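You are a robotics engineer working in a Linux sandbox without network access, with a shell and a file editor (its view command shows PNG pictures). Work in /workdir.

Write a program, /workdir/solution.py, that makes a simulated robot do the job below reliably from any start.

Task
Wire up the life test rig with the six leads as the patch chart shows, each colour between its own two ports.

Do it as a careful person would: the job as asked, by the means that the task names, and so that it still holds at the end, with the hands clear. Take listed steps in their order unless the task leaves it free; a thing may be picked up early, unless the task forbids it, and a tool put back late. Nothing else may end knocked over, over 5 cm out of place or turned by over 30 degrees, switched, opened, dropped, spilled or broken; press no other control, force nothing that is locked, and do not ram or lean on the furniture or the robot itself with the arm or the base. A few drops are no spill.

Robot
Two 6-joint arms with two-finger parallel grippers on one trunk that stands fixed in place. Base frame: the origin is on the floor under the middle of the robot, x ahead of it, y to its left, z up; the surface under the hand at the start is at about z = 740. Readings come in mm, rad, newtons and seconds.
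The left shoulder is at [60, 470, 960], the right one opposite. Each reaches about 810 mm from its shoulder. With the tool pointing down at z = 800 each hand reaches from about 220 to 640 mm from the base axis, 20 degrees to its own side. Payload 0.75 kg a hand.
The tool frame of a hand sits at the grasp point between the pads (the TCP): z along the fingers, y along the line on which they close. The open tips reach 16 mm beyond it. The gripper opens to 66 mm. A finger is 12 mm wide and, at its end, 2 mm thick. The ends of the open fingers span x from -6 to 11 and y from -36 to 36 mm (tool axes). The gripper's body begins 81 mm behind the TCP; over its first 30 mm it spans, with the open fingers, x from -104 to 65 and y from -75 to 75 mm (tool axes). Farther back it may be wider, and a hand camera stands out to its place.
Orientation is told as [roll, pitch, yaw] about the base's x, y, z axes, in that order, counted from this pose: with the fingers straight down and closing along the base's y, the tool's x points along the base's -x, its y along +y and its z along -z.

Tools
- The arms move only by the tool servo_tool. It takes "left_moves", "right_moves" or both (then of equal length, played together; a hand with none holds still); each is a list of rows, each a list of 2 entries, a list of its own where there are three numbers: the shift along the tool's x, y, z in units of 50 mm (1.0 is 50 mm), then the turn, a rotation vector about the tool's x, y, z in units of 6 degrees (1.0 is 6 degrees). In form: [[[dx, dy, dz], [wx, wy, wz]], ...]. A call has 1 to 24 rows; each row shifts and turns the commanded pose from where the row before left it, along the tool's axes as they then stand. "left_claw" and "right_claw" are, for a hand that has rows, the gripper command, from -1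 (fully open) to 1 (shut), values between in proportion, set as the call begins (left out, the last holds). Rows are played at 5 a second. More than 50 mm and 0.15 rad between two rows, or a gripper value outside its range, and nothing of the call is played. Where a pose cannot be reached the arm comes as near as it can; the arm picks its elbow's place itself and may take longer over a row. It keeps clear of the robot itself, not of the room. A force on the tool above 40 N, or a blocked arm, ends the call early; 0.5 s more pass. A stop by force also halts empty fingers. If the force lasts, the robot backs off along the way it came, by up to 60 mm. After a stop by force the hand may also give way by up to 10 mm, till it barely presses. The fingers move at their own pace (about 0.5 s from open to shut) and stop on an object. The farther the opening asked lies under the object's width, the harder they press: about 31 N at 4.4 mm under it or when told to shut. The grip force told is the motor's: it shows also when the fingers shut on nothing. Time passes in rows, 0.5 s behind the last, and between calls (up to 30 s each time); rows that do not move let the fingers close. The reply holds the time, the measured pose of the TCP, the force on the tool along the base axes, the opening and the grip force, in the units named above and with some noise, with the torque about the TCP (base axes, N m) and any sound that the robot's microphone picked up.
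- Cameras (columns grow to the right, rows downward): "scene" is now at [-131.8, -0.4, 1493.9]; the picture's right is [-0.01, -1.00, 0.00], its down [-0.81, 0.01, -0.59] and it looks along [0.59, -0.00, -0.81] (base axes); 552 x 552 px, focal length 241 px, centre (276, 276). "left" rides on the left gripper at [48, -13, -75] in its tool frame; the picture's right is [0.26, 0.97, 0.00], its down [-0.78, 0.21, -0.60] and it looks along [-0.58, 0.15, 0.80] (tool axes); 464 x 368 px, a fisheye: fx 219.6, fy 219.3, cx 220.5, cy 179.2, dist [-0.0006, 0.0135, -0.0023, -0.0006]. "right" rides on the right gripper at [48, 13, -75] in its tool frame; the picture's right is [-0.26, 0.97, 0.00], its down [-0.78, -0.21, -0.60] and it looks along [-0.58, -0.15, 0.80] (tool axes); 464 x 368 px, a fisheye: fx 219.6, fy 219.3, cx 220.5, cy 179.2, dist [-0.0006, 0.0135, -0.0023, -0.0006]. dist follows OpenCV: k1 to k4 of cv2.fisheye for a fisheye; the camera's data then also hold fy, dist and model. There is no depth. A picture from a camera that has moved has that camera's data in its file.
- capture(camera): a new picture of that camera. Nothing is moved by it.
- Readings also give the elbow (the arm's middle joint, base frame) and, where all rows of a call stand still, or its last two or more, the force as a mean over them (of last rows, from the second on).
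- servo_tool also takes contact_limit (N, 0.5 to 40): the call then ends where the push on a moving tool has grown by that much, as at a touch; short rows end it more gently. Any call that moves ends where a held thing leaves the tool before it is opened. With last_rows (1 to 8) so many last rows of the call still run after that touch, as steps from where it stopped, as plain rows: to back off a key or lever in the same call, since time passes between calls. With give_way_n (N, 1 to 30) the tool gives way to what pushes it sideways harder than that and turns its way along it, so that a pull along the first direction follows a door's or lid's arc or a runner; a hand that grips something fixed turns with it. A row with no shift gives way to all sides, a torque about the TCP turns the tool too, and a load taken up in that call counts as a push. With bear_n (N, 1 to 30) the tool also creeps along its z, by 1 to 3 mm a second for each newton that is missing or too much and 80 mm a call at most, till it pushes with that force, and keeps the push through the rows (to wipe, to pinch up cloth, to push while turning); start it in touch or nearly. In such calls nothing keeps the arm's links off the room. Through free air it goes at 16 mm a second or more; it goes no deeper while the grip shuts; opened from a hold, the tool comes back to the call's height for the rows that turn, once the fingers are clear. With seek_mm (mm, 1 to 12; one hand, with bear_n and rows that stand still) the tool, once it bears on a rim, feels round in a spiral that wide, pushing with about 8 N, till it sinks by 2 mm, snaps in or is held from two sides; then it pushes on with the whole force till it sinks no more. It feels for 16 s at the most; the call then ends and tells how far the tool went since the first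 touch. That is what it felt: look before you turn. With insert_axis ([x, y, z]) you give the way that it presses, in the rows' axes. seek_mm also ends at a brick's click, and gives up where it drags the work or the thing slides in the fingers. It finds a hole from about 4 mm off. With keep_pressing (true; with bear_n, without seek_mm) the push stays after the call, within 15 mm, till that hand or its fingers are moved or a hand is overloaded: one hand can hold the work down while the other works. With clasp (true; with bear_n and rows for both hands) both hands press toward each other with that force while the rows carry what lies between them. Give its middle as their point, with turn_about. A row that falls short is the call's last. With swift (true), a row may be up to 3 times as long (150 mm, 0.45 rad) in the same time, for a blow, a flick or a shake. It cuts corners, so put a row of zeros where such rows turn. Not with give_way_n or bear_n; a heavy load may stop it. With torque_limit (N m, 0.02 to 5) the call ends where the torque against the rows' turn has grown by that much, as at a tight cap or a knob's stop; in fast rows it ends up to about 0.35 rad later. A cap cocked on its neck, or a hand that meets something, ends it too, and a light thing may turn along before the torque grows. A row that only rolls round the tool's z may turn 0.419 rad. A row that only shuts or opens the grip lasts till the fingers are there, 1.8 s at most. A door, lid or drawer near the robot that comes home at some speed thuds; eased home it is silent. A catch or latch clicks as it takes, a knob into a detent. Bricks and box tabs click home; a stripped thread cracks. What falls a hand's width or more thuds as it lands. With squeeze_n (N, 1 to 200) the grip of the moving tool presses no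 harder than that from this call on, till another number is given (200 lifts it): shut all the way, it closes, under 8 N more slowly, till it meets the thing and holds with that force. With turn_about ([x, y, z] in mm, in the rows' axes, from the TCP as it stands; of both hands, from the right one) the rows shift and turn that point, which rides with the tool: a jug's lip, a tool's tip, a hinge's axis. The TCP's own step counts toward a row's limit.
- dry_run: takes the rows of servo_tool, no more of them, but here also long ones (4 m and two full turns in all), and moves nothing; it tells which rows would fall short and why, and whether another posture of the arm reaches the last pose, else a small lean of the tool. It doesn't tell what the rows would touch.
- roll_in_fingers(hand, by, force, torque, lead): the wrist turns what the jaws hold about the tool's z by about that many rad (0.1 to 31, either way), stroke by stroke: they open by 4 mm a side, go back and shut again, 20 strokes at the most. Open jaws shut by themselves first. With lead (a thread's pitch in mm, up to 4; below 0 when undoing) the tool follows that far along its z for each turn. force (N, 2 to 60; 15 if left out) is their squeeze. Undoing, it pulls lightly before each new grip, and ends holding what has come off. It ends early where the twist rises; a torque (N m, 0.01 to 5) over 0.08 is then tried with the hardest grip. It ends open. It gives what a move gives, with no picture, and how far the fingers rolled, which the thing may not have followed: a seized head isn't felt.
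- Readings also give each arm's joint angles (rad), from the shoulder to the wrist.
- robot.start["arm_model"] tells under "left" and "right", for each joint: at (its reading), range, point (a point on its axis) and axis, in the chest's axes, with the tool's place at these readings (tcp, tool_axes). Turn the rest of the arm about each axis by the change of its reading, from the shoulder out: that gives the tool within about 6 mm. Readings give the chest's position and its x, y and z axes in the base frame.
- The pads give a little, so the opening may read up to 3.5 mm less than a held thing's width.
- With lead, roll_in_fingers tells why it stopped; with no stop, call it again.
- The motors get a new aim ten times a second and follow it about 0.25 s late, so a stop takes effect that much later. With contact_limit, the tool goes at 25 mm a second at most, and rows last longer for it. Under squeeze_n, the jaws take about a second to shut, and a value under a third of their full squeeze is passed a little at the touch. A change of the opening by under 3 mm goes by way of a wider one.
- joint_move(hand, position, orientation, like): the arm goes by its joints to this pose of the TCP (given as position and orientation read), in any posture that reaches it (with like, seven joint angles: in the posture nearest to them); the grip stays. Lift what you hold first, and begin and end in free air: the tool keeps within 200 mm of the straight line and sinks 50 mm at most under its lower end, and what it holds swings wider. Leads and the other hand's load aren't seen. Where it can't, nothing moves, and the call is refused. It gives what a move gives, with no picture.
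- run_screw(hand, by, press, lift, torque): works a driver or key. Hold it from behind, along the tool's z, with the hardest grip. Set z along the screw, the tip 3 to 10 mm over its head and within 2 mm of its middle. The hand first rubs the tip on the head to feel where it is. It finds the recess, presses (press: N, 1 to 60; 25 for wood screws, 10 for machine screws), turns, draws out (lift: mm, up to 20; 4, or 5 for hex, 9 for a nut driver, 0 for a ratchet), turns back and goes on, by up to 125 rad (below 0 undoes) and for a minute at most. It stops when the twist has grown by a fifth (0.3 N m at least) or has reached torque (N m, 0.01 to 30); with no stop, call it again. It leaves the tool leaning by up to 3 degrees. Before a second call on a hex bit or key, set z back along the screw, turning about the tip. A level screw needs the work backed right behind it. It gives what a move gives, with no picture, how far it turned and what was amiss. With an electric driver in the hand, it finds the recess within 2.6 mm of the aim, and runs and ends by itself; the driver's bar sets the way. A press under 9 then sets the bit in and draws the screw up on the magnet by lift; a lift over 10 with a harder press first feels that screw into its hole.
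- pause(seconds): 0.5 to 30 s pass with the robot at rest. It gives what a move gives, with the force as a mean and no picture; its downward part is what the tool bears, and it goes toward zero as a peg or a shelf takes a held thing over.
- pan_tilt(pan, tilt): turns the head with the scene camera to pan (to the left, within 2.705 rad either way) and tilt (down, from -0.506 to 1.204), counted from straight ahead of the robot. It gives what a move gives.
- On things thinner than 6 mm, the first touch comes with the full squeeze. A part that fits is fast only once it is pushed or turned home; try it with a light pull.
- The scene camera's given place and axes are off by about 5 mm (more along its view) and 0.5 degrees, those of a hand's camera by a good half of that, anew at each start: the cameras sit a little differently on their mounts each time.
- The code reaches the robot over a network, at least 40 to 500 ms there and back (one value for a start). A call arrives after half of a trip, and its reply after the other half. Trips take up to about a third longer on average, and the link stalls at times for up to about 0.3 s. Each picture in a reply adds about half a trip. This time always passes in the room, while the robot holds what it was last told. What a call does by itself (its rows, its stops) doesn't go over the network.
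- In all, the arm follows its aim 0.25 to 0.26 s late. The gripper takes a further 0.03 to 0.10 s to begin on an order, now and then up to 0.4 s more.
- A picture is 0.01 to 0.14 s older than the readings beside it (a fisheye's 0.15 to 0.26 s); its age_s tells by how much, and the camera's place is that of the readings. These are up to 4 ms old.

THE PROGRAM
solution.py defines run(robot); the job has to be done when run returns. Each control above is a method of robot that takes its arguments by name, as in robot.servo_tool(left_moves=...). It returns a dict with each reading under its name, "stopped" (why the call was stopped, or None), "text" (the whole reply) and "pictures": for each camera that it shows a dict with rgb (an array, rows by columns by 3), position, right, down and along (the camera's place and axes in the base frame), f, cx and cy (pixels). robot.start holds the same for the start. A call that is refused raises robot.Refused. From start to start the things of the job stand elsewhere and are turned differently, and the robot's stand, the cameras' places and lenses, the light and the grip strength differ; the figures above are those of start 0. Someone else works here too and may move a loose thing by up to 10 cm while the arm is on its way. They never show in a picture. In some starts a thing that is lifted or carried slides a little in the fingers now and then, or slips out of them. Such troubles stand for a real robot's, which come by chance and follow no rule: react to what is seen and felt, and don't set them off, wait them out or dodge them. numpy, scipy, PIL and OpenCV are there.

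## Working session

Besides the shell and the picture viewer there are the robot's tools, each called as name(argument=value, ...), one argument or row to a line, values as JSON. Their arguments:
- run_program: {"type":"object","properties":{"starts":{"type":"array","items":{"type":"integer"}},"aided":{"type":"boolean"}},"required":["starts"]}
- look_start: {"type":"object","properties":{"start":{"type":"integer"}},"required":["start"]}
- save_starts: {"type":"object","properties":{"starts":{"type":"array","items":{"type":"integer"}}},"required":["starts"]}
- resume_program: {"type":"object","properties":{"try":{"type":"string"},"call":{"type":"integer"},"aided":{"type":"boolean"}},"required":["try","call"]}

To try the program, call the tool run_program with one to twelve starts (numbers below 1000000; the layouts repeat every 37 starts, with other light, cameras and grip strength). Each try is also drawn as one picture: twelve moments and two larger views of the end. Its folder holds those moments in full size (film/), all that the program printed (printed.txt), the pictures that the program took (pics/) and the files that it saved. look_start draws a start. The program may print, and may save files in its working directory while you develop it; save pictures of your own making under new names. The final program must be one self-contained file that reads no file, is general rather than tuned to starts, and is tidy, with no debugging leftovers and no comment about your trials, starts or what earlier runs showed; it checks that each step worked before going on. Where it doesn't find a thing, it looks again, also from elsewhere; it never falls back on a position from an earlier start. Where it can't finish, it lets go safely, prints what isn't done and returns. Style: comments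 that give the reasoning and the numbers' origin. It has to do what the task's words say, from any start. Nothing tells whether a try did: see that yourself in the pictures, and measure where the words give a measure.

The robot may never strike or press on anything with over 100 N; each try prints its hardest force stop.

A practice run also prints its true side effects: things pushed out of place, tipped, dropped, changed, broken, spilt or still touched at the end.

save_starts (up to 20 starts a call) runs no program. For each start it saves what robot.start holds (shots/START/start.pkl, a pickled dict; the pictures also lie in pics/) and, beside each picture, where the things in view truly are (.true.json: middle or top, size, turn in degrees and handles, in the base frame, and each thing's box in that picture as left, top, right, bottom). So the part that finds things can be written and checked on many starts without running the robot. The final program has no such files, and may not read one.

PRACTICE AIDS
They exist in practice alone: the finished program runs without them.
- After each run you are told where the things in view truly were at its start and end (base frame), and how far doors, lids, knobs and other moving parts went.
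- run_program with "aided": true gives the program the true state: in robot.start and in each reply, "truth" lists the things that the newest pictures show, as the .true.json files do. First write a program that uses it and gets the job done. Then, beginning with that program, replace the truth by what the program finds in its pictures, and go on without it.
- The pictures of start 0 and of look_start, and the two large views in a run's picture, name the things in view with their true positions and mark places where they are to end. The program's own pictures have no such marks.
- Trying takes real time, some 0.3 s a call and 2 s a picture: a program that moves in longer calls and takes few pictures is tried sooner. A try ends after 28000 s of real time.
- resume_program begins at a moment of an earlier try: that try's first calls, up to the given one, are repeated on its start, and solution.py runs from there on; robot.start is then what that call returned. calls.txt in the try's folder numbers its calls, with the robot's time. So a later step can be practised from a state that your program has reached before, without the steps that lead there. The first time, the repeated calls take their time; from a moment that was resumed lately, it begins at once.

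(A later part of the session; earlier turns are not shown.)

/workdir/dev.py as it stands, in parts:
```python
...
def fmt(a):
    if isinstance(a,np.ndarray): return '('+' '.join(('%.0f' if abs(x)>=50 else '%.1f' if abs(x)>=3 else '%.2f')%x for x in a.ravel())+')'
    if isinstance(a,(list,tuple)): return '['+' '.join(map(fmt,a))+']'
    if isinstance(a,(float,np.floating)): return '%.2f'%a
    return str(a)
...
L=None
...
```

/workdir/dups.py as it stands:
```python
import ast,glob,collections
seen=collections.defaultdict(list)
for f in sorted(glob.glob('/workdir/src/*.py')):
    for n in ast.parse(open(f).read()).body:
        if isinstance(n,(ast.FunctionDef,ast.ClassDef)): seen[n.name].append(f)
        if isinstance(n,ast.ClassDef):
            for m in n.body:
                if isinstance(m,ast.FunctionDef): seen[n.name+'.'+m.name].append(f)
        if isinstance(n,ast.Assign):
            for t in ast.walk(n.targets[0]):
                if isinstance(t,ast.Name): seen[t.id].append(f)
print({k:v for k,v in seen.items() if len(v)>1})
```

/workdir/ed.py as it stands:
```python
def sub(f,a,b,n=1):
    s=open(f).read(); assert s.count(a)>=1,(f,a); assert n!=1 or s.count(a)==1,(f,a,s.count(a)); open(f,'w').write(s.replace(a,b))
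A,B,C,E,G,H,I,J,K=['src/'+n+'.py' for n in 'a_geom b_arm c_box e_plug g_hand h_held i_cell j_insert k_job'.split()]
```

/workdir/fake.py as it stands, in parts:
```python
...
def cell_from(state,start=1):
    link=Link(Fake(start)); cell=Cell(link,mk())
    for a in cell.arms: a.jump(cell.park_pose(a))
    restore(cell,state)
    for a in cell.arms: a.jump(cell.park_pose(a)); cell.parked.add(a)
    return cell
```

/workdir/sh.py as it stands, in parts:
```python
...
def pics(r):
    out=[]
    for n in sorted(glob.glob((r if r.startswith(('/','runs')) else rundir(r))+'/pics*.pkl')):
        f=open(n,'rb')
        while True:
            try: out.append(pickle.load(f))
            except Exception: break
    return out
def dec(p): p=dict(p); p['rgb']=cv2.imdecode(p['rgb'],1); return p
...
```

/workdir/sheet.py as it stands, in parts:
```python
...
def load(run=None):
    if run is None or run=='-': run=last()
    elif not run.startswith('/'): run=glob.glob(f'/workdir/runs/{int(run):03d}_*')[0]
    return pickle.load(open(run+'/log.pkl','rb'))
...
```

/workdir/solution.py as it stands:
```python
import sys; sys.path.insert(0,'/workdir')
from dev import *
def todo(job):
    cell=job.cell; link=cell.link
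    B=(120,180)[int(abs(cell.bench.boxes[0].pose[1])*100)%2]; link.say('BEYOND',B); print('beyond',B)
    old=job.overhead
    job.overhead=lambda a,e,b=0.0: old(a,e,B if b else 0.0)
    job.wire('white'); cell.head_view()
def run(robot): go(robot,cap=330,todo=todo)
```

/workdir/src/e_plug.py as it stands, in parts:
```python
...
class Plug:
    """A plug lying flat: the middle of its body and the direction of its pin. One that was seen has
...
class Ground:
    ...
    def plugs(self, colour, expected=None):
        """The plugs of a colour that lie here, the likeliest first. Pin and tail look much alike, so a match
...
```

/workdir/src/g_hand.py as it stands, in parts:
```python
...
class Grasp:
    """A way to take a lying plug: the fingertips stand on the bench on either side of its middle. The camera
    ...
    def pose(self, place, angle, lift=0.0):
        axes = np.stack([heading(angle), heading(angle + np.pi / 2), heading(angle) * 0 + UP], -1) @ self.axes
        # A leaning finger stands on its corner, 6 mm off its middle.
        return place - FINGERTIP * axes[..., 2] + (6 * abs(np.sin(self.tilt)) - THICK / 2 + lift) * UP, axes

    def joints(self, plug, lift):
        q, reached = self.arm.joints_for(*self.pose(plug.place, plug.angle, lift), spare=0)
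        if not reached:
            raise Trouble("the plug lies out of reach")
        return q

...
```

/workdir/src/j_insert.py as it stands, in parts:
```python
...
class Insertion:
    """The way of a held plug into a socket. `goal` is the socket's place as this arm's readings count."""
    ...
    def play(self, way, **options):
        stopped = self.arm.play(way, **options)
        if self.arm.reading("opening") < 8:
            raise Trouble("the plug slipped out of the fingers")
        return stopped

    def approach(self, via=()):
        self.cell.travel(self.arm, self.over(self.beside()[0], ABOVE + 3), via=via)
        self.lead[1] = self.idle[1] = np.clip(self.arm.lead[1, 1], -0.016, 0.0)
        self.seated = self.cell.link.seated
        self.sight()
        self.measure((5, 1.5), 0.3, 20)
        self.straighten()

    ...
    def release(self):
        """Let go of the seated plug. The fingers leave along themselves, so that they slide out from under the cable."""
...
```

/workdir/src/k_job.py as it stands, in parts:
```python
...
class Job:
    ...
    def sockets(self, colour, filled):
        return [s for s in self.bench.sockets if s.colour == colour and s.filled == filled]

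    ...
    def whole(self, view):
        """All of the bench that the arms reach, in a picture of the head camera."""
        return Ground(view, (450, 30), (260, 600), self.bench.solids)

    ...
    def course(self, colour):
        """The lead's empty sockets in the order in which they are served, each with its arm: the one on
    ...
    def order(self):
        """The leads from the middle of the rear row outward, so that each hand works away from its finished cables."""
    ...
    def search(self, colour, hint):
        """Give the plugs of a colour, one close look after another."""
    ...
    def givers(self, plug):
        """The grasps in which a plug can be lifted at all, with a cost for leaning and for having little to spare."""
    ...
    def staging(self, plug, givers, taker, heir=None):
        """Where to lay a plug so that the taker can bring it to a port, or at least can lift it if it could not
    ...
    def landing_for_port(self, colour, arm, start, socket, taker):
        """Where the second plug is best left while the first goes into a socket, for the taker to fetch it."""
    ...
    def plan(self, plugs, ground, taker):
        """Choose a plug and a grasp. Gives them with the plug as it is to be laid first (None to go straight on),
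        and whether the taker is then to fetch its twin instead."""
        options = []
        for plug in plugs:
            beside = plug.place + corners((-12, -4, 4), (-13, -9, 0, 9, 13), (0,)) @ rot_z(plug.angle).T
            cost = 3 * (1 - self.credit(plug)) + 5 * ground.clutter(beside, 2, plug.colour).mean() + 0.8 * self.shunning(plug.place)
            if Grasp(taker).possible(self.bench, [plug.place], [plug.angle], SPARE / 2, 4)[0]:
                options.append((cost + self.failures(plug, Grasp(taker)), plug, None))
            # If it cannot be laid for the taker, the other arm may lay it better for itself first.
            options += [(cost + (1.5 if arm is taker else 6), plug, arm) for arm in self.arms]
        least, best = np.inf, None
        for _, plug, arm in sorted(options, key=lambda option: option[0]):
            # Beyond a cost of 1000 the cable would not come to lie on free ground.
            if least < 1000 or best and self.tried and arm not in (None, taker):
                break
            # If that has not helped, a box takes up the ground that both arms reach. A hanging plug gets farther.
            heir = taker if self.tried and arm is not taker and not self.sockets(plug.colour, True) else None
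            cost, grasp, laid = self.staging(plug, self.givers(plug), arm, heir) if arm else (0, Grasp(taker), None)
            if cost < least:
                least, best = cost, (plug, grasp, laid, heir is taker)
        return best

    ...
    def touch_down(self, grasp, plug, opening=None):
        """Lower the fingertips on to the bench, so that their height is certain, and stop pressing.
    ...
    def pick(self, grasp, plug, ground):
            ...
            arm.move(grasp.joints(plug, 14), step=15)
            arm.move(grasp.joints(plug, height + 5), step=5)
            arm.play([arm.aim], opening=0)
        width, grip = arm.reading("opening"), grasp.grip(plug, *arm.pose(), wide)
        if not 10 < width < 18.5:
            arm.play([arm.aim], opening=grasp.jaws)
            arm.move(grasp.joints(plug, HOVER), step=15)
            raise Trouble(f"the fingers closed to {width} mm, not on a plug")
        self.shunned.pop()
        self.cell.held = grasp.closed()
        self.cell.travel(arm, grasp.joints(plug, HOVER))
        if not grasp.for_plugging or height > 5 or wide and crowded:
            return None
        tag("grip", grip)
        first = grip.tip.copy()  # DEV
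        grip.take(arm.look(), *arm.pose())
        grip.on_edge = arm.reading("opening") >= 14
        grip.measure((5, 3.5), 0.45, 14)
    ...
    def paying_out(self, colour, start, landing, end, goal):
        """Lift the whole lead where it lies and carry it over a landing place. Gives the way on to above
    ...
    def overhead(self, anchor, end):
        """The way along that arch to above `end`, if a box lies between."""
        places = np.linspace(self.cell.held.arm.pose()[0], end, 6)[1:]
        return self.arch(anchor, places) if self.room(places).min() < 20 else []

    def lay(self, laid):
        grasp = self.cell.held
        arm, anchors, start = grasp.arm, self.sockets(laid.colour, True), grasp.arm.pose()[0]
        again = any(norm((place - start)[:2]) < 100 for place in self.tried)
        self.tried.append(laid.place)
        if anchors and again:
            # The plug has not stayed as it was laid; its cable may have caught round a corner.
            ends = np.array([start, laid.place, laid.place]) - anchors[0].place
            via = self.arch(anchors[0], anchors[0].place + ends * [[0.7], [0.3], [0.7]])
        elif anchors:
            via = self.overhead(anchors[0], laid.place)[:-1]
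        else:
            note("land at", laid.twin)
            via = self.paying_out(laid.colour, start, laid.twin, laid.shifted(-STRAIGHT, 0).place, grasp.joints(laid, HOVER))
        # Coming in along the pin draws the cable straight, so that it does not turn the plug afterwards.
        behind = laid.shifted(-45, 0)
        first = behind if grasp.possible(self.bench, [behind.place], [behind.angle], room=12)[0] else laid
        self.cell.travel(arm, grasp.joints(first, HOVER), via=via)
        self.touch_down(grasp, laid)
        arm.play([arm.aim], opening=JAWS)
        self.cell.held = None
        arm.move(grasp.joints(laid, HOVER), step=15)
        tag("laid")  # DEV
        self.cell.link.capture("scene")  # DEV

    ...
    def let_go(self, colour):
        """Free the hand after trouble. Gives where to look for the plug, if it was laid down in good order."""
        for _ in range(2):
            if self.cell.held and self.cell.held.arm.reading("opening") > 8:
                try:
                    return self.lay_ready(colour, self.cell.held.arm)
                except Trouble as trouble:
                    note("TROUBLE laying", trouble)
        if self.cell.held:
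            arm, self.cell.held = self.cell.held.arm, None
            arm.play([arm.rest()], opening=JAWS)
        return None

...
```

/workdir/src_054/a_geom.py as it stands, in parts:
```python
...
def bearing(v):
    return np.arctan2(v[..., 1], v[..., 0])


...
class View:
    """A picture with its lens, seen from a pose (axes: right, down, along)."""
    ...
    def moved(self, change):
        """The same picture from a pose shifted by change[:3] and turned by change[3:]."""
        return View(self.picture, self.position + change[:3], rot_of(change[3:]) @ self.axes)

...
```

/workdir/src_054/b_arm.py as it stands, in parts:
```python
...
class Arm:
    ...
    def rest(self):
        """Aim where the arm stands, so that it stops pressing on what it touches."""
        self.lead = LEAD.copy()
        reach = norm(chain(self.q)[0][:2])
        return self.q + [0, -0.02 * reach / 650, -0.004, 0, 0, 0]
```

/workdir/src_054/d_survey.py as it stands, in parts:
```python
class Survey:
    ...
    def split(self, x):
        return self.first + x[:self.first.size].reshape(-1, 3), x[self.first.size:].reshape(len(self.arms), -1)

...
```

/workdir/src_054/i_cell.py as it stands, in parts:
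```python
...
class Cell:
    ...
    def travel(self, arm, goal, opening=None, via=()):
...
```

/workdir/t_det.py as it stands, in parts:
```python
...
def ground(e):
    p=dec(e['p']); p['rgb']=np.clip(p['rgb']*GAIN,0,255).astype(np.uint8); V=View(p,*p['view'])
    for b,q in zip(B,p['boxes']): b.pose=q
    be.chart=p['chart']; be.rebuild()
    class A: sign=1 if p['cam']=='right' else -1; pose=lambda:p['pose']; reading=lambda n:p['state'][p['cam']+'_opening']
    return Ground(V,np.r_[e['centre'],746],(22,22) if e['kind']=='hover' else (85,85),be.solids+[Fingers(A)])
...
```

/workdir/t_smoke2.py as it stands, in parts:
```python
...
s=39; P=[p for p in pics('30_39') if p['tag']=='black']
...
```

View /workdir/v/a.png

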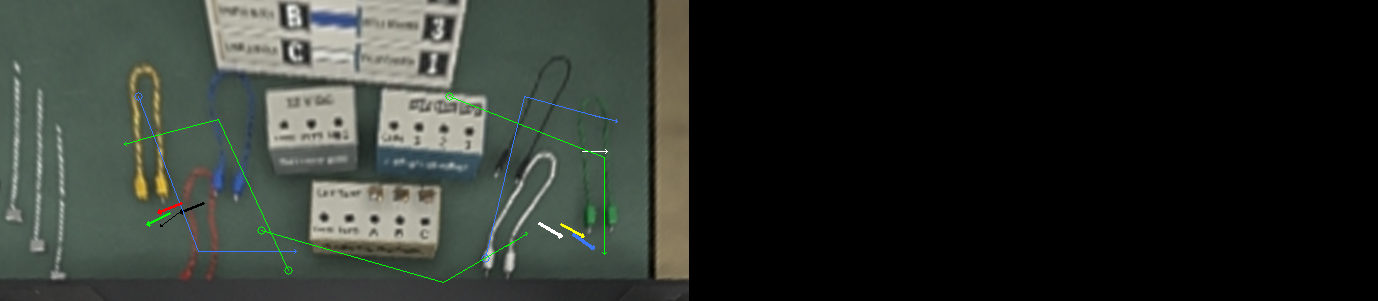

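```bash
cd /workdir && python - <<'E'
from ed import *
sub(K,'''            # If that has not helped, a box takes up the ground that both arms reach. A hanging plug gets farther.
            heir = taker if self.tried and arm is not taker and not self.sockets(plug.colour, True) else None
            cost, grasp, laid = self.staging(plug, self.givers(plug), arm, heir) if arm else (0, Grasp(taker), None)
            if cost < least:
                least, best = cost, (plug, grasp, laid, heir is taker)
''','''            # A box may take up the ground that both arms reach; a hanging plug gets farther.
            by_twin = arm not in (None, taker) and not self.sockets(plug.colour, True) and (not best or best[3])
            cost, grasp, laid = self.staging(plug, self.givers(plug), arm, by_twin and taker) if arm else (0, Grasp(taker), None)
            if cost < least:
                least, best = cost, (plug, grasp, laid, by_twin)
''')
E
python t_smoke54.py 252; sed -n 600,765p runs/054_start236/log.txt | cut -c1-170
```

```text
252 black land d283 | l bNEG b1 | l t0 0.2 lay (327 342) 2.2  | l cCOM b1 cpu 1.3 sim 49
252 white land d279 | r c1 b1 | r t0 0.2 lay (447 -418) -1.6  | r sC b1 cpu 1.4 sim 51
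252 yellow | l t0 0.2 lay (267 142) -1.6 (547 401) | r t0 -0.4 lay (507 -438) -1.8 (254 -224) land d275 | r c2 b1 | r sA b1 cpu 3.2 sim 89
252 blue | l t0 0.2 lay (267 142) -1.6 (547 401) | r t0 -0.4 lay (507 -438) -1.8 (254 -224) land d265 | r c3 b1 | r sB b1 cpu 3.5 sim 90
252 red land d277 | l bPOS b1 | l sFEED b1 cpu 1.2 sim 41
252 green | r t0 0.2 lay (287 -278) -1.0 (305 179) TWIN | l t0 0.2 lay (467 402) 1.8 (233 131) land d261 | l bEARTH b1 | l sEARTH b1 cpu 8.1 sim 88
swift rows 0
    #382 pic 76 right inspect
inspect right (365 -318 746) []
    #383 [581.8] r n=9 (286 -493 1029) F (11.0 -1.00 2.00) op 65.80  
    #384 pic 77 scene 
scene yellow [[(477 -129) -0.06 0.72] [(540 -483) 0.02 0.40]]
    #385 [585.9] r n=14 (473 -144 879) F (3.0 1.00 5.0) op 65.80  
    #386 [586.8] r n=1 (473 -144 877) F (1.00 0.00 4.0) op 65.80  
    #387 pic 78 right inspect
inspect right (477 -129 746) [[(536 -206) -0.68 0.39] [(475 -126) 2.14 0.36]]
    #388 [590.5] r n=13 (566 -497 880) F (4.0 -0.00 4.0) op 65.80  
    #389 [591.3] r n=1 (566 -497 878) F (2.00 0.00 5.0) op 65.80  
    #390 pic 79 right inspect
inspect right (540 -483 746) []
    #391 [594.5] r n=11 (521 -216 885) F (1.00 1.00 4.0) op 65.80  
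    #392 [595.4] r n=1 (521 -216 883) F (2.00 2.00 4.0) op 65.80  
    #393 pic 80 right inspect
inspect right (523 -199 746) [[(476 -121) 1.93 0.77] [(531 -198) -0.68 0.39] [(607 -214) -3.13 0.34] [(558 -205) -0.35 0.32]]
staging 342.46
plan yellow lead in sample A right (476 -121) 1.93 -0.17 0 [(385 -338) -2.49 right]
    #394 [601.3] r n=21 (472 -122 796) F (-0.00 1.00 4.0) op 26.60  
    #395 [602.1] r n=1 (472 -123 793) F (-5.0 -5.0 3.0) op 26.60  
    #396 pic 81 right hover
hover [[(-6.9 10.4) -0.06 0.81]]
    #397 [603.8] r n=1 (459 -130 786) F (14.0 12.0 -6.0) op 42.60  
    #398 [604.7] r n=1 (459 -130 787) F (12.0 12.0 -5.0) op 42.60  
    #399 pic 82 right hover
hover [[(3.1 12.3) -0.07 0.82]]
    #400 [605.8] r n=1 (450 -128 797) F (15.0 14.0 -6.0) op 42.60  
    #401 [606.7] r n=1 (450 -128 798) F (14.0 12.0 -5.0) op 42.60  
    #402 pic 83 right hover
hover [[(0.02 12.3) 0.08 0.82]]
    #403 [608.1] r n=2 (436 -131 799) F (15.0 14.0 -4.0) op 42.60  
    #404 [608.9] r n=1 (435 -131 799) F (4.0 4.0 -6.0) op 42.50  
    #405 pic 84 right hover
hover [[(2.60 9.8) 0.06 0.83]]
TROUBLE the plug lies otherwise than it seemed
== yellow
    #406 [614.7] r n=24 (284 -496 1027) F (9.0 -0.00 4.0) op 42.60  
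    #407 pic 85 scene 
scene yellow [[(440 -134) 0.04 0.64] [(543 -483) 0.02 0.40]]
    #408 [620.6] r n=23 (452 -107 880) F (2.00 3.0 4.0) op 65.90  
    #409 [621.5] r n=1 (452 -107 879) F (2.00 2.00 4.0) op 65.90  
    #410 pic 86 right inspect
inspect right (440 -134 746) [[(431 -137) -1.19 0.61] [(518 -209) 3.12 0.37]]
staging 40.51
plan yellow lead in sample A right (431 -137) -1.19 0.17 0 [(365 -318) -2.39 right]
    #411 [624.2] r n=6 (422 -136 788) F (12.0 13.0 -5.0) op 42.60  
    #412 [625.2] r n=1 (422 -137 788) F (13.0 12.0 -5.0) op 42.60  
    #413 pic 87 right hover
hover [[(-4.9 7.1) -2.72 0.83]]
    #414 [631.1] r n=24 (431 -132 928) F (16.0 12.0 1.00) op 42.60  
    #415 [633.1] r n=7 (432 -130 800) F (2.00 2.00 5.0) op 42.60  
    #416 [634.0] r n=1 (431 -130 798) F (2.00 2.00 4.0) op 42.60  
    #417 pic 88 right hover
hover []
TROUBLE the plug is gone
== yellow
    #418 [639.0] r n=20 (286 -497 1027) F (10.0 -0.00 3.0) op 42.60  
    #419 pic 89 scene 
scene yellow [[(441 -133) 0.01 0.64] [(530 -482) 2.99 0.38]]
    #420 [644.9] r n=23 (449 -104 880) F (2.00 2.00 4.0) op 65.70  
    #421 [645.8] r n=1 (449 -104 879) F (2.00 2.00 5.0) op 65.70  
    #422 pic 90 right inspect
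inspect right (441 -133 746) [[(432 -138) -1.19 0.62] [(518 -209) 3.12 0.35]]
staging 52.03
plan yellow lead in sample A right (432 -138) -1.19 -0.17 0 [(385 -338) -1.97 right]
    #423 [650.3] r n=15 (428 -137 802) F (2.00 -0.00 4.0) op 42.90  
    #424 [651.2] r n=1 (428 -137 801) F (2.00 2.00 5.0) op 42.90  
    #425 pic 91 right hover
hover [[(-8.2 6.4) -2.72 0.80]]
    #426 [657.0] r n=24 (426 -128 937) F (-9.0 -11.0 -3.0) op 42.90  
    #427 [659.0] r n=6 (425 -125 796) F (1.00 3.0 5.0) op 42.90  
    #428 [659.9] r n=1 (425 -125 795) F (2.00 2.00 4.0) op 42.90  
    #429 pic 92 right hover
hover [[(-7.0 1.99) -0.07 0.81]]
gaps (inf inf) inf True
    #430 [661.5] r n=2 (432 -136 776) F (-6.0 -6.0 4.0) op 26.50  
    #431 [662.5] r n=2 (429 -132 764) F (-5.0 -7.0 4.0) op 26.50  
    #432 [663.8] r n=3 (430 -130 758) F (-12.0 -10.0 13.0) op 27.50  
    #433 [664.6] r n=1 (430 -130 758) F (2.00 2.00 7.0) op 27.00  
touch (1.97 -1.01 -0.02)
    #434 [665.7] r n=1 (430 -131 758) F (-6.0 -7.0 4.0) op 16.10  
    #435 [666.8] r n=1 (429 -131 758) F (4.0 5.0 8.0) op 27.90  
    #436 [668.0] r n=3 (428 -135 767) F (2.00 3.0 -7.0) op 27.00  
    #437 [670.1] r n=6 (432 -131 762) F (-6.0 -4.0 5.0) op 27.00  
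    #438 [671.1] r n=1 (431 -132 760) F (-11.0 -11.0 4.0) op 17.00  
    #439 [672.2] r n=2 (431 -130 798) F (2.00 3.0 -7.0) op 17.00  
    #440 [676.1] r n=24 (399 -198 919) F (-8.0 -3.0 -5.0) op 17.00 STOP stopped in row 17 (right hand): the force on the tool passed its limit at 40 N (the readings are f
travel stopped stopped in row 17 (right hand): the force on the tool passed its limit at 40 N (the readings are from after the stop); the commanded pose is now the measur
    #441 [679.0] r n=11 (436 -135 805) F (-10.0 -10.0 2.00) op 17.00  
TROUBLE stopped in row 17 (right hand): the force on the tool passed its limit at 40 N (the readings are from after the stop); the commanded pose is now the measured one
staging 81.53
lay (325 -258) -3.18
adrift
    #442 [681.2] r n=6 (435 -135 944) F (1.00 -0.00 -7.0) op 17.00  
    #443 [682.1] r n=0 (434 -136 942) F (1.00 2.00 5.0) op 17.00  
    #444 [684.5] r n=15 (380 -196 917) F (-3.0 -0.00 -7.0) op 17.10 STOP stopped in row 9 (right hand): the force on the tool passed its limit at 40 N (the readings are f
travel stopped stopped in row 9 (right hand): the force on the tool passed its limit at 40 N (the readings are from after the stop); the commanded pose is now the measure
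    #445 [686.5] r n=7 (432 -136 938) F (-12.0 -13.0 -3.0) op 17.00  
TROUBLE laying stopped in row 9 (right hand): the force on the tool passed its limit at 40 N (the readings are from after the stop); the commanded pose is now the measure
staging 98.05
lay (425 -358) -2.13
adrift
    #446 [687.7] r n=1 (432 -135 938) F (-10.0 -12.0 -3.0) op 17.00  
    #447 [688.6] r n=0 (432 -135 936) F (1.00 0.00 3.0) op 17.00  
    #448 [694.1] r n=24 (442 -317 798) F (4.0 -1.00 4.0) op 16.40  
    #449 [695.3] r n=3 (422 -359 780) F (10.0 3.0 -7.0) op 16.40  
    #450 [696.8] r n=4 (419 -360 764) F (2.00 2.00 5.0) op 16.40  
    #451 [698.1] r n=3 (419 -360 758) F (-18.0 -8.0 21.0) op 12.50  
    #452 [698.9] r n=1 (419 -360 758) F (-0.00 -1.00 8.0) op 12.50  
touch (1.20 -1.13 -0.79)
    #453 [699.8] r n=1 (420 -361 758) F (2.00 0.00 0.00) op 26.80  
    #454 [701.2] r n=4 (420 -359 801) F (-1.00 -1.00 -8.0) op 26.80  
    #455 pic 93 scene laid
== yellow
    #456 [704.9] r n=14 (287 -492 1023) F (10.0 -0.00 2.00) op 26.80  
    #457 pic 94 scene 
MOVED sample 0.72 (-5.0 -17.5 -0.09)
    #458 [709.3] l n=16 (381 35.9 939) F (-8.0 15.0 -1.00) op 65.70  
    #459 [710.1] l n=1 (382 34.1 940) F (-10.0 16.0 -3.0) op 65.70  
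    #460 pic 95 left survey
survey 15
    #461 [713.0] l n=8 (553 157 956) F (-21.0 13.0 -6.0) op 65.70  
    #462 [713.9] l n=1 (553 157 956) F (-20.0 13.0 -6.0) op 65.70  
    #463 pic 96 left survey
survey 12
    #464 [718.1] l n=15 (462 63 914) F (3.0 -4.0 3.0) op 65.70  
    #465 [718.9] l n=1 (461 63 913) F (3.0 -5.0 3.0) op 65.70  
    #466 pic 97 left survey
survey 16
    #467 [724.9] l n=24 (401 127 924) F (12.0 -9.0 -4.0) op 65.70  
    #468 [726.2] l n=3 (398 130 902) F (2.00 -1.00 5.0) op 65.70  
    #469 [727.0] l n=1 (398 130 901) F (3.0 -0.00 5.0) op 65.70  
    #470 pic 98 left survey
survey 23
    #471 [732.8] l n=22 (284 504 1018) F (0.00 -1.00 -6.0) op 65.70  
    #472 [736.9] r n=17 (384 -5.7 941) F (-10.0 -17.0 -3.0) op 66.00  
    #473 [737.7] r n=1 (384 -4.9 941) F (-11.0 -18.0 -3.0) op 66.00  
    #474 pic 99 right survey
survey 16
    #475 [741.2] r n=10 (537 -141 942) F (18.0 13.0 0.00) op 66.00  
    #476 [742.1] r n=1 (537 -141 943) F (13.0 10.0 -1.00) op 66.00  
    #477 pic 100 right survey
survey 16
    #478 [746.3] r n=14 (464 -37.6 913) F (0.00 1.00 4.0) op 66.00  
    #479 [747.1] r n=1 (464 -37.6 912) F (2.00 1.00 4.0) op 66.00  
    #480 pic 101 right survey
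survey 16
    #481 [753.3] r n=24 (405 -98 935) F (12.0 8.0 -3.0) op 66.00  
    #482 [754.3] r n=2 (403 -99 905) F (1.00 1.00 5.0) op 66.00  
    #483 [755.2] r n=1 (404 -99 903) F (-0.00 -0.00 4.0) op 66.00  
    #484 pic 102 right survey
survey 18
boxes [(412 13.8 0.04) (560 127 0.22) (568 -90 -0.16)] shift (-17.7 1.92) [(0.00 0.00 -0.01 -0.01 0.00 -0.06 1.33 -0.67 -0.61 1.77 2.01 0.27 -0.00 0.00 -0.00) (0.01 0.00 
    #485 [761.3] r n=22 (284 -494 1022) F (2.00 0.00 -7.0) op 66.00  
    #486 pic 103 scene 
scene yellow [[(421 -341) -2.38 0.83]]
    #487 [764.3] r n=10 (456 -341 885) F (2.00 -0.00 5.0) op 66.00  
    #488 [765.2] r n=1 (456 -341 883) F (2.00 0.00 4.0) op 66.00  
    #489 pic 104 right inspect
inspect right (421 -341 746) [[(429 -340) -2.30 0.96] [(473 -298) 0.71 0.44]]
plan yellow lead in sample A right (429 -340) -2.30 0.65 0.00 None
    #490 [767.2] r n=5 (435 -330 799) F (-13.0 -6.0 3.0) op 42.90  
    #491 [768.0] r n=1 (436 -330 798) F (-14.0 -7.0 3.0) op 42.90  
    #492 pic 105 right hover
hover [[(0.11 0.39) 0.01 0.95]]
```

```bash
cd /workdir && python - <<'E'
from ed import *
sub(K,'''        self.shunned.pop()
''','''        if width >= 14 and crowded and self.sockets(plug.colour, True):
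            # The cable beside it may be a finished lead's. Held lightly, that slips out before it drags its box.
            arm.play([arm.aim] * 4, opening=0, squeeze_n=3)
        self.shunned.pop()
''')
sub(K,"""        arm.play([arm.aim], opening=JAWS)
        self.cell.held = None""","""        arm.play([arm.aim], opening=JAWS, squeeze_n=200)
        self.cell.held = None""")
sub(K,"arm.play([arm.rest()], opening=JAWS)","arm.play([arm.rest()], opening=JAWS, squeeze_n=200)")
E
python - <<'E'
import glob,collections,re
M=collections.defaultdict(list)
for d in sorted(glob.glob('/workdir/runs/*')):
    m=re.search(r'(\d+)_start(\d+)',d)
    if m and glob.glob(d+'/state*.pkl') and int(m[1])>=28:
        end=[l for l in open(d+'/log.txt') if l.startswith('END')]
        M[int(m[2])%37].append(f"{int(m[1])}_{m[2]}:{end[0].split()[1] if end else '?'}")
for k in range(37): print(k,*M[k])
E
ls shots/3 shots/3/pics; python -c "
import json;d=json.load(open('/workdir/shots/3/pics/000_scene.true.json'));print(str(d)[:1500])"
```

```text
0 28_37:6 35_74:12
1 28_38:12 54_223:12
2 28_39:11 30_39:0 31_39:11 54_224:12 55_224:2
3 28_40:7 32_77:10 35_114:12 35_151:12 43_151:12
4 28_41:8 30_41:0 31_41:12 43_152:12
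5 28_42:8 54_227:12 55_227:2
6 28_43:11 43_154:12
7 28_44:4 30_44:0 31_44:8 32_81:11 35_118:12
8 28_45:10 30_45:0 31_45:12
9 28_46:11 43_157:12
10 28_47:9 54_232:12
11 28_48:5 32_85:12 35_122:12 43_122:12
12 32_49:12 54_234:12
13 32_50:11 35_87:12 43_87:7
14 32_51:12 54_236:12 55_236:2
15 32_52:12 35_89:10 43_89:12
16 32_53:12 43_164:12
17 32_54:12 54_239:12 55_239:2
18 32_55:12 35_92:11 43_92:12
19 32_56:12 54_241:12 55_241:2
20 32_57:12 43_168:12
21 35_58:12 43_58:11
22 35_59:12
23 35_60:12 54_245:12
24 35_61:12 43_61:12
25 44_25:12
26 44_26:12 55_26:2
27 44_27:12 54_249:12 55_249:2 55_27:2
28 44_28:12
29 44_29:12 54_251:12
30 44_30:2 54_252:8 55_252:2
31 44_31:12
32 44_32:12
33 44_33:12
34 44_34:12 55_34:2
35 44_35:12 55_35:2
36 44_36:12 55_36:2
shots/3:
pics
start.pkl

shots/3/pics:
000_left.json
000_left.png
000_left.true.json
000_right.json
000_right.png
000_right.true.json
000_scene.json
000_scene.png
000_scene.true.json
{'time_s': 0.0, 'things': [{'name': 'red lead', 'centre': [584.0, 478.0, 744.0], 'corners': [[661.0, 523.0, 742.0], [643.0, 544.0, 742.0], [486.0, 435.0, 746.0], [518.0, 403.0, 746.0]], 'top_z': 747.0, 'box': [180, 235, 201, 262]}, {'name': 'red plug', 'centre': [466.0, 420.0, 746.0], 'size': [13.0, 13.0, 54.0], 'yaw': -54.0, 'tilt': 90, 'foot_top_z': [740.0, 753.0]}, {'name': 'green lead', 'centre': [461.0, -328.0, 743.0], 'corners': [[551.0, -333.0, 742.0], [545.0, -307.0, 742.0], [355.0, -321.0, 746.0], [365.0, -358.0, 746.0]], 'top_z': 747.0, 'box': [359, 263, 380, 300]}, {'name': 'green plug', 'centre': [331.0, -328.0, 746.0], 'size': [13.0, 13.0, 54.0], 'yaw': -74.0, 'tilt': 90, 'foot_top_z': [740.0, 753.0], 'box': [370, 300, 377, 312]}, {'name': 'green plug', 'centre': [341.0, -364.0, 746.0], 'size': [13.0, 13.0, 54.0], 'yaw': -74.0, 'tilt':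 90, 'foot_top_z': [740.0, 753.0], 'box': [379, 298, 386, 310]}, {'name': 'black lead', 'centre': [500.0, -192.0, 748.0], 'corners': [[577.0, -212.0, 747.0], [422.0, -126.0, 746.0], [403.0, -159.0, 746.0], [560.0, -249.0, 752.0]], 'top_z': 756.0, 'box': [320, 256, 348, 287]}, {'name': 'black plug', 'centre': [400.0, -114.0, 746.0], 'size': [13.0, 13.0, 54.0], 'yaw': -120.0, 'tilt': 90, 'foot_top_z': [740.0, 753.0], 'box': [313, 282, 320, 292]}, {'name': 'black plug', 'centre': [381.0, -146.0, 746.0], 'size': [13.0, 13.0, 54.0], 'yaw': -120.0, 'tilt': 90, 'foot_top_z': [740.0, 753.0]}, {'name': 'yellow lead', 'centre': [597.0, 471.0,
```

```bash
cd /workdir && python dups.py; python t_smoke.py 44 s | cut -c1-200; python t_smoke2.py | tail -5; cat t_smoke2.py | head -40
```

```text
{}
44 black | r t0 0.2 lay (251 -379) 2.9 (573 -176) | r t0 0.6 lay (311 181) 1.0 (262 -288) land d280 | l bNEG b1 | l t0 0.2 lay (311 321) 2.1  | l cCOM b1 cpu 5.7 sim 189
44 white land d280 | r c1 b1 | r t0 0.2 lay (371 -399) -1.9  | r sC b1 cpu 1.6 sim 69
44 yellow | l t0 0.2 lay (291 141) -1.6 (571 400) | r t0 -0.4 lay (291 -379) 2.9 (562 -146) land d276 | r c2 b1 | r sA b1 cpu 4.1 sim 168
44 blue | l t0 0.2 lay (291 141) -1.6 (571 400) | r t0 -0.4 lay (291 -379) 2.9 (562 -146) land d245 | r c3 b1 | r sB b1 cpu 4.3 sim 168
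44 red land d274 | l bPOS b1 | l sFEED b1 cpu 1.4 sim 65
44 green | r t0 0.6 lay (311 181) 1.0 (262 -288) land d260 | l bEARTH b1 | l sEARTH b1 cpu 3.8 sim 142
swift rows 1168
# runs every branch of Insertion.run on the kinematic stand-in, with random outcomes
from fake import *
from sh import pics,dec
import dev,random,collections
C=collections.Counter()
class LL:
    def say(s,*a): C[a[0]]+=1
    def keep(s): pass
dev.L=LL()
s=39; P=[p for p in pics('30_39') if p['tag']=='black']
for k in range(25):
    random.seed(k)
    cell=cell_from(sorted(glob.glob(f'runs/030_start{s}/state*.pkl'),key=lambda f:int(f.split('state')[-1][:-4]))[0],s-37); job=Job(cell)
    (socket,taker),*later=job.course('black'); grasp=Grasp(taker); plug=Plug(None,np.zeros(3),0.,1.); grip=grasp.grip(plug,*grasp.pose(plug.place,0.))
    taker.play([taker.aim],opening=0); cell.held=grasp
    ins=Insertion(cell,taker,socket,grip)
    def sight():
        v=taker.view(dec(P[0])) ; tcp,axes=taker.pose(); p0=P[0]; pos,ax=p0['view']; t0,a0=p0['pose']
        v=View(dec(p0),tcp+axes@((pos-t0)@a0),axes@a0.T@ax); ins.eye=v.position; grip.take(v,tcp,axes)
        ins.goal=socket.place+UP*random.choice([0,0,0,0,-4,4,8])
    ins.sight=sight
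    d0=ins.depth
    ins.depth=lambda: np.float64(min(d0(),floor[0]))
    floor=[0]; lo=ins.lower
    def lower(f): floor[0]=random.choice([0,0,0,0,-4,5,9,13]); return lo(f)
    ins.lower=lower; ins.snapped=lambda:random.random()<0.01
    if k%3==0: ins.pull=lambda:False
    try: ins.approach(); ins.run(); C['ok']+=1
    except Trouble as e: C[str(e)]+=1
print(C)Traceback (most recent call last):
  File "/workdir/t_smoke2.py", line 28, in <module>
    try: ins.approach(); ins.run(); C['ok']+=1
                         ~~~~~~~^^
  File "/workdir/src/j_insert.py", line 342, in run
    guess, trust = PinGuess(self.ray()), 0
                            ~~~~~~~~^^
  File "/workdir/src/j_insert.py", line 55, in ray
    return self.tip() - self.view.position
                        ^^^^^^^^^^^^^^^^^^
AttributeError: 'NoneType' object has no attribute 'position'
```

```bash
cd /workdir && sed -i 's/ins.eye=v.position/ins.view=v/' t_smoke2.py && python t_smoke2.py | tail -5; cat > t_all.py <<'E'
from fake import *
from sh import pics,dec
import time,sys,dev,json,re
class LL:
    def say(s,*a):
        if a[0]=='staging': s.c.append(a[1])
    def keep(s): pass
dev.L=L=LL()
for lay in range(int(sys.argv[1]),37,2):
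    d=[d for d in sorted(glob.glob('runs/*_start*')) if int(d.split('start')[1])%37==lay and int(d[5:8]) in(28,32,35,43,44,54)][-1]
    cell=cell_from(sorted(glob.glob(d+'/state*.pkl'),key=lambda f:int(f.split('state')[-1][:-4]))[0],lay); job=Job(cell)
    P=[p for p in pics(d) if p['cam']=='scene' and p['tag']=='']; v=View(dec(P[1])).moved(cell.head_shift)
    cell.link.capture=lambda c:v.picture
    job.ground=job.whole(v); T=json.load(open(f'shots/{lay}/pics/000_scene.true.json'))['things']
    for col in job.order():
        out=f'{lay} {col}'; tr=[np.array(t['centre']) for t in T if t['name']==col+' plug']; bad=False
        pl=[p for p in job.ground.plugs(col) if any(norm(p.place-c)<20 for c in tr)][:2]; job.tried=[]
        try:
          for step in range(8):
            if not job.sockets(col,False): break
            (socket,taker),*later=job.course(col); L.c=[]
            plan=job.plan(pl,job.ground,taker)
            if not plan: out+=f' NONE {len(pl)}'; bad=True; break
            plug,grasp,laid,bt=plan; bad|=bool(bt) or step>4
            cell.travel(grasp.arm,grasp.joints(plug,HOVER),opening=JAWS); job.touch_down(grasp,plug); grasp.arm.play([grasp.arm.aim],opening=0); cell.held=grasp
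            grip=grasp.grip(plug,*grasp.arm.pose())
            if laid:
                c=fmt(laid.twin[:2])+' TWIN'*bt if laid.twin is not None else ''; bad|=min(L.c)>1200
                job.lay(laid); pl=[Plug(col,laid.twin,bearing(laid.twin-laid.place)) if bt else laid]; out+=f' | {grasp.arm.side[0]} lay {fmt(laid.place[:2])} {laid.angle:.1f} {c} c{min(L.c):.0f}'; continue
            ins=Insertion(cell,taker,socket,grip); ins.sight=lambda:None; ins.measure=lambda *a:None; ins.standing=lambda:0
            if later:
                place,landing=job.landing_for_port(col,taker,plug.place,socket,later[0][1]); via=job.paying_out(col,plug.place,landing,socket.place,ins.posture)
                pl=[Plug(col,place,bearing(landing-socket.place),1)]
            else: via=job.overhead(job.sockets(col,True)[0],socket.place)
            ins.approach(via); ins.release(); out+=f' | {taker.side[0]} {socket.box.name[0]}{socket.name}'
        except Trouble as e: out+=f' TROUBLE {e}'; job.let_go(col); bad=True
        job.ground.evidence[col]*=0
        if bad: print(out,flush=True)
print('done')
E
(OMP_NUM_THREADS=1 nohup python t_all.py 0 > o1.txt 2>&1 &) ; (OMP_NUM_THREADS=1 nohup python t_all.py 1 > o2.txt 2>&1 &) ; sleep 330; cat o1.txt o2.txt
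```

```text
the black lead in battery NEG does not go quite home
the black lead in battery NEG does not go quite home
the black lead in battery NEG does not go quite home
Counter({'  miss': 426, '  entry': 286, '  push': 285, 'sight goal': 251, 'FEEL': 97, 'PECK': 69, 'CABLE': 47, '  lap': 46, '  eased': 45, '  pull': 27, 'standing': 19, 'the plug has pivoted in the fingers': 17, 'cable': 12, '  draw': 12, '  straighten': 11, 'the plug does not go in': 4, 'ok': 4})
0 white NONE 0
2 white NONE 0
4 white NONE 0
6 white NONE 0
8 white NONE 0
10 white NONE 0
12 white NONE 0
14 white NONE 0
16 white NONE 0
18 white NONE 0
20 white NONE 0
22 white NONE 0
24 white NONE 0
26 white NONE 0
28 white NONE 0
30 black | r lay (507 -258) -1.6 (315 172) TWIN c980 | l lay (467 402) 1.8 (233 131) c401 | l bNEG | l lay (327 342) 2.2  c246 | l cCOM
30 white NONE 0
30 red NONE 0
30 green | r lay (287 -278) -1.0 (305 179) TWIN c926 | l lay (467 402) 1.8 (233 131) c367 | l bEARTH | l sEARTH
32 white NONE 0
34 white NONE 0
36 white NONE 0
done
1 white NONE 0
5 white NONE 0
Traceback (most recent call last):
  File "/workdir/t_all.py", line 12, in <module>
    P=[p for p in pics(d) if p['cam']=='scene' and p['tag']=='']; v=View(dec(P[1])).moved(cell.head_shift)
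                                                                             ~^^^
IndexError: list index out of range
```

```bash
cd /workdir && sed -i "s/in(28,32,35,43,44,54)\]\[-1\]/in(28,32,35,43,44,54) and glob.glob(d+'\/pics*.pkl')][-1]/; s/for c in tr)\]\[:2\]; job.tried/for c in tr)][:2] or job.ground.plugs(col)[:1]; job.tried/; s/range(int(sys.argv\[1\]),37,2)/map(int,sys.argv[1:])/" t_all.py; (OMP_NUM_THREADS=1 nohup python t_all.py 1 3 5 7 9 11 13 15 17 > o1.txt 2>&1 &) ; (OMP_NUM_THREADS=1 nohup python t_all.py 19 21 23 25 27 29 31 33 35 > o2.txt 2>&1 &) ; python build.py dev && cp solution.py sol_056.py && rm -rf src_056 && cp -r src src_056
```

```text
solution.py 2386 lines
```

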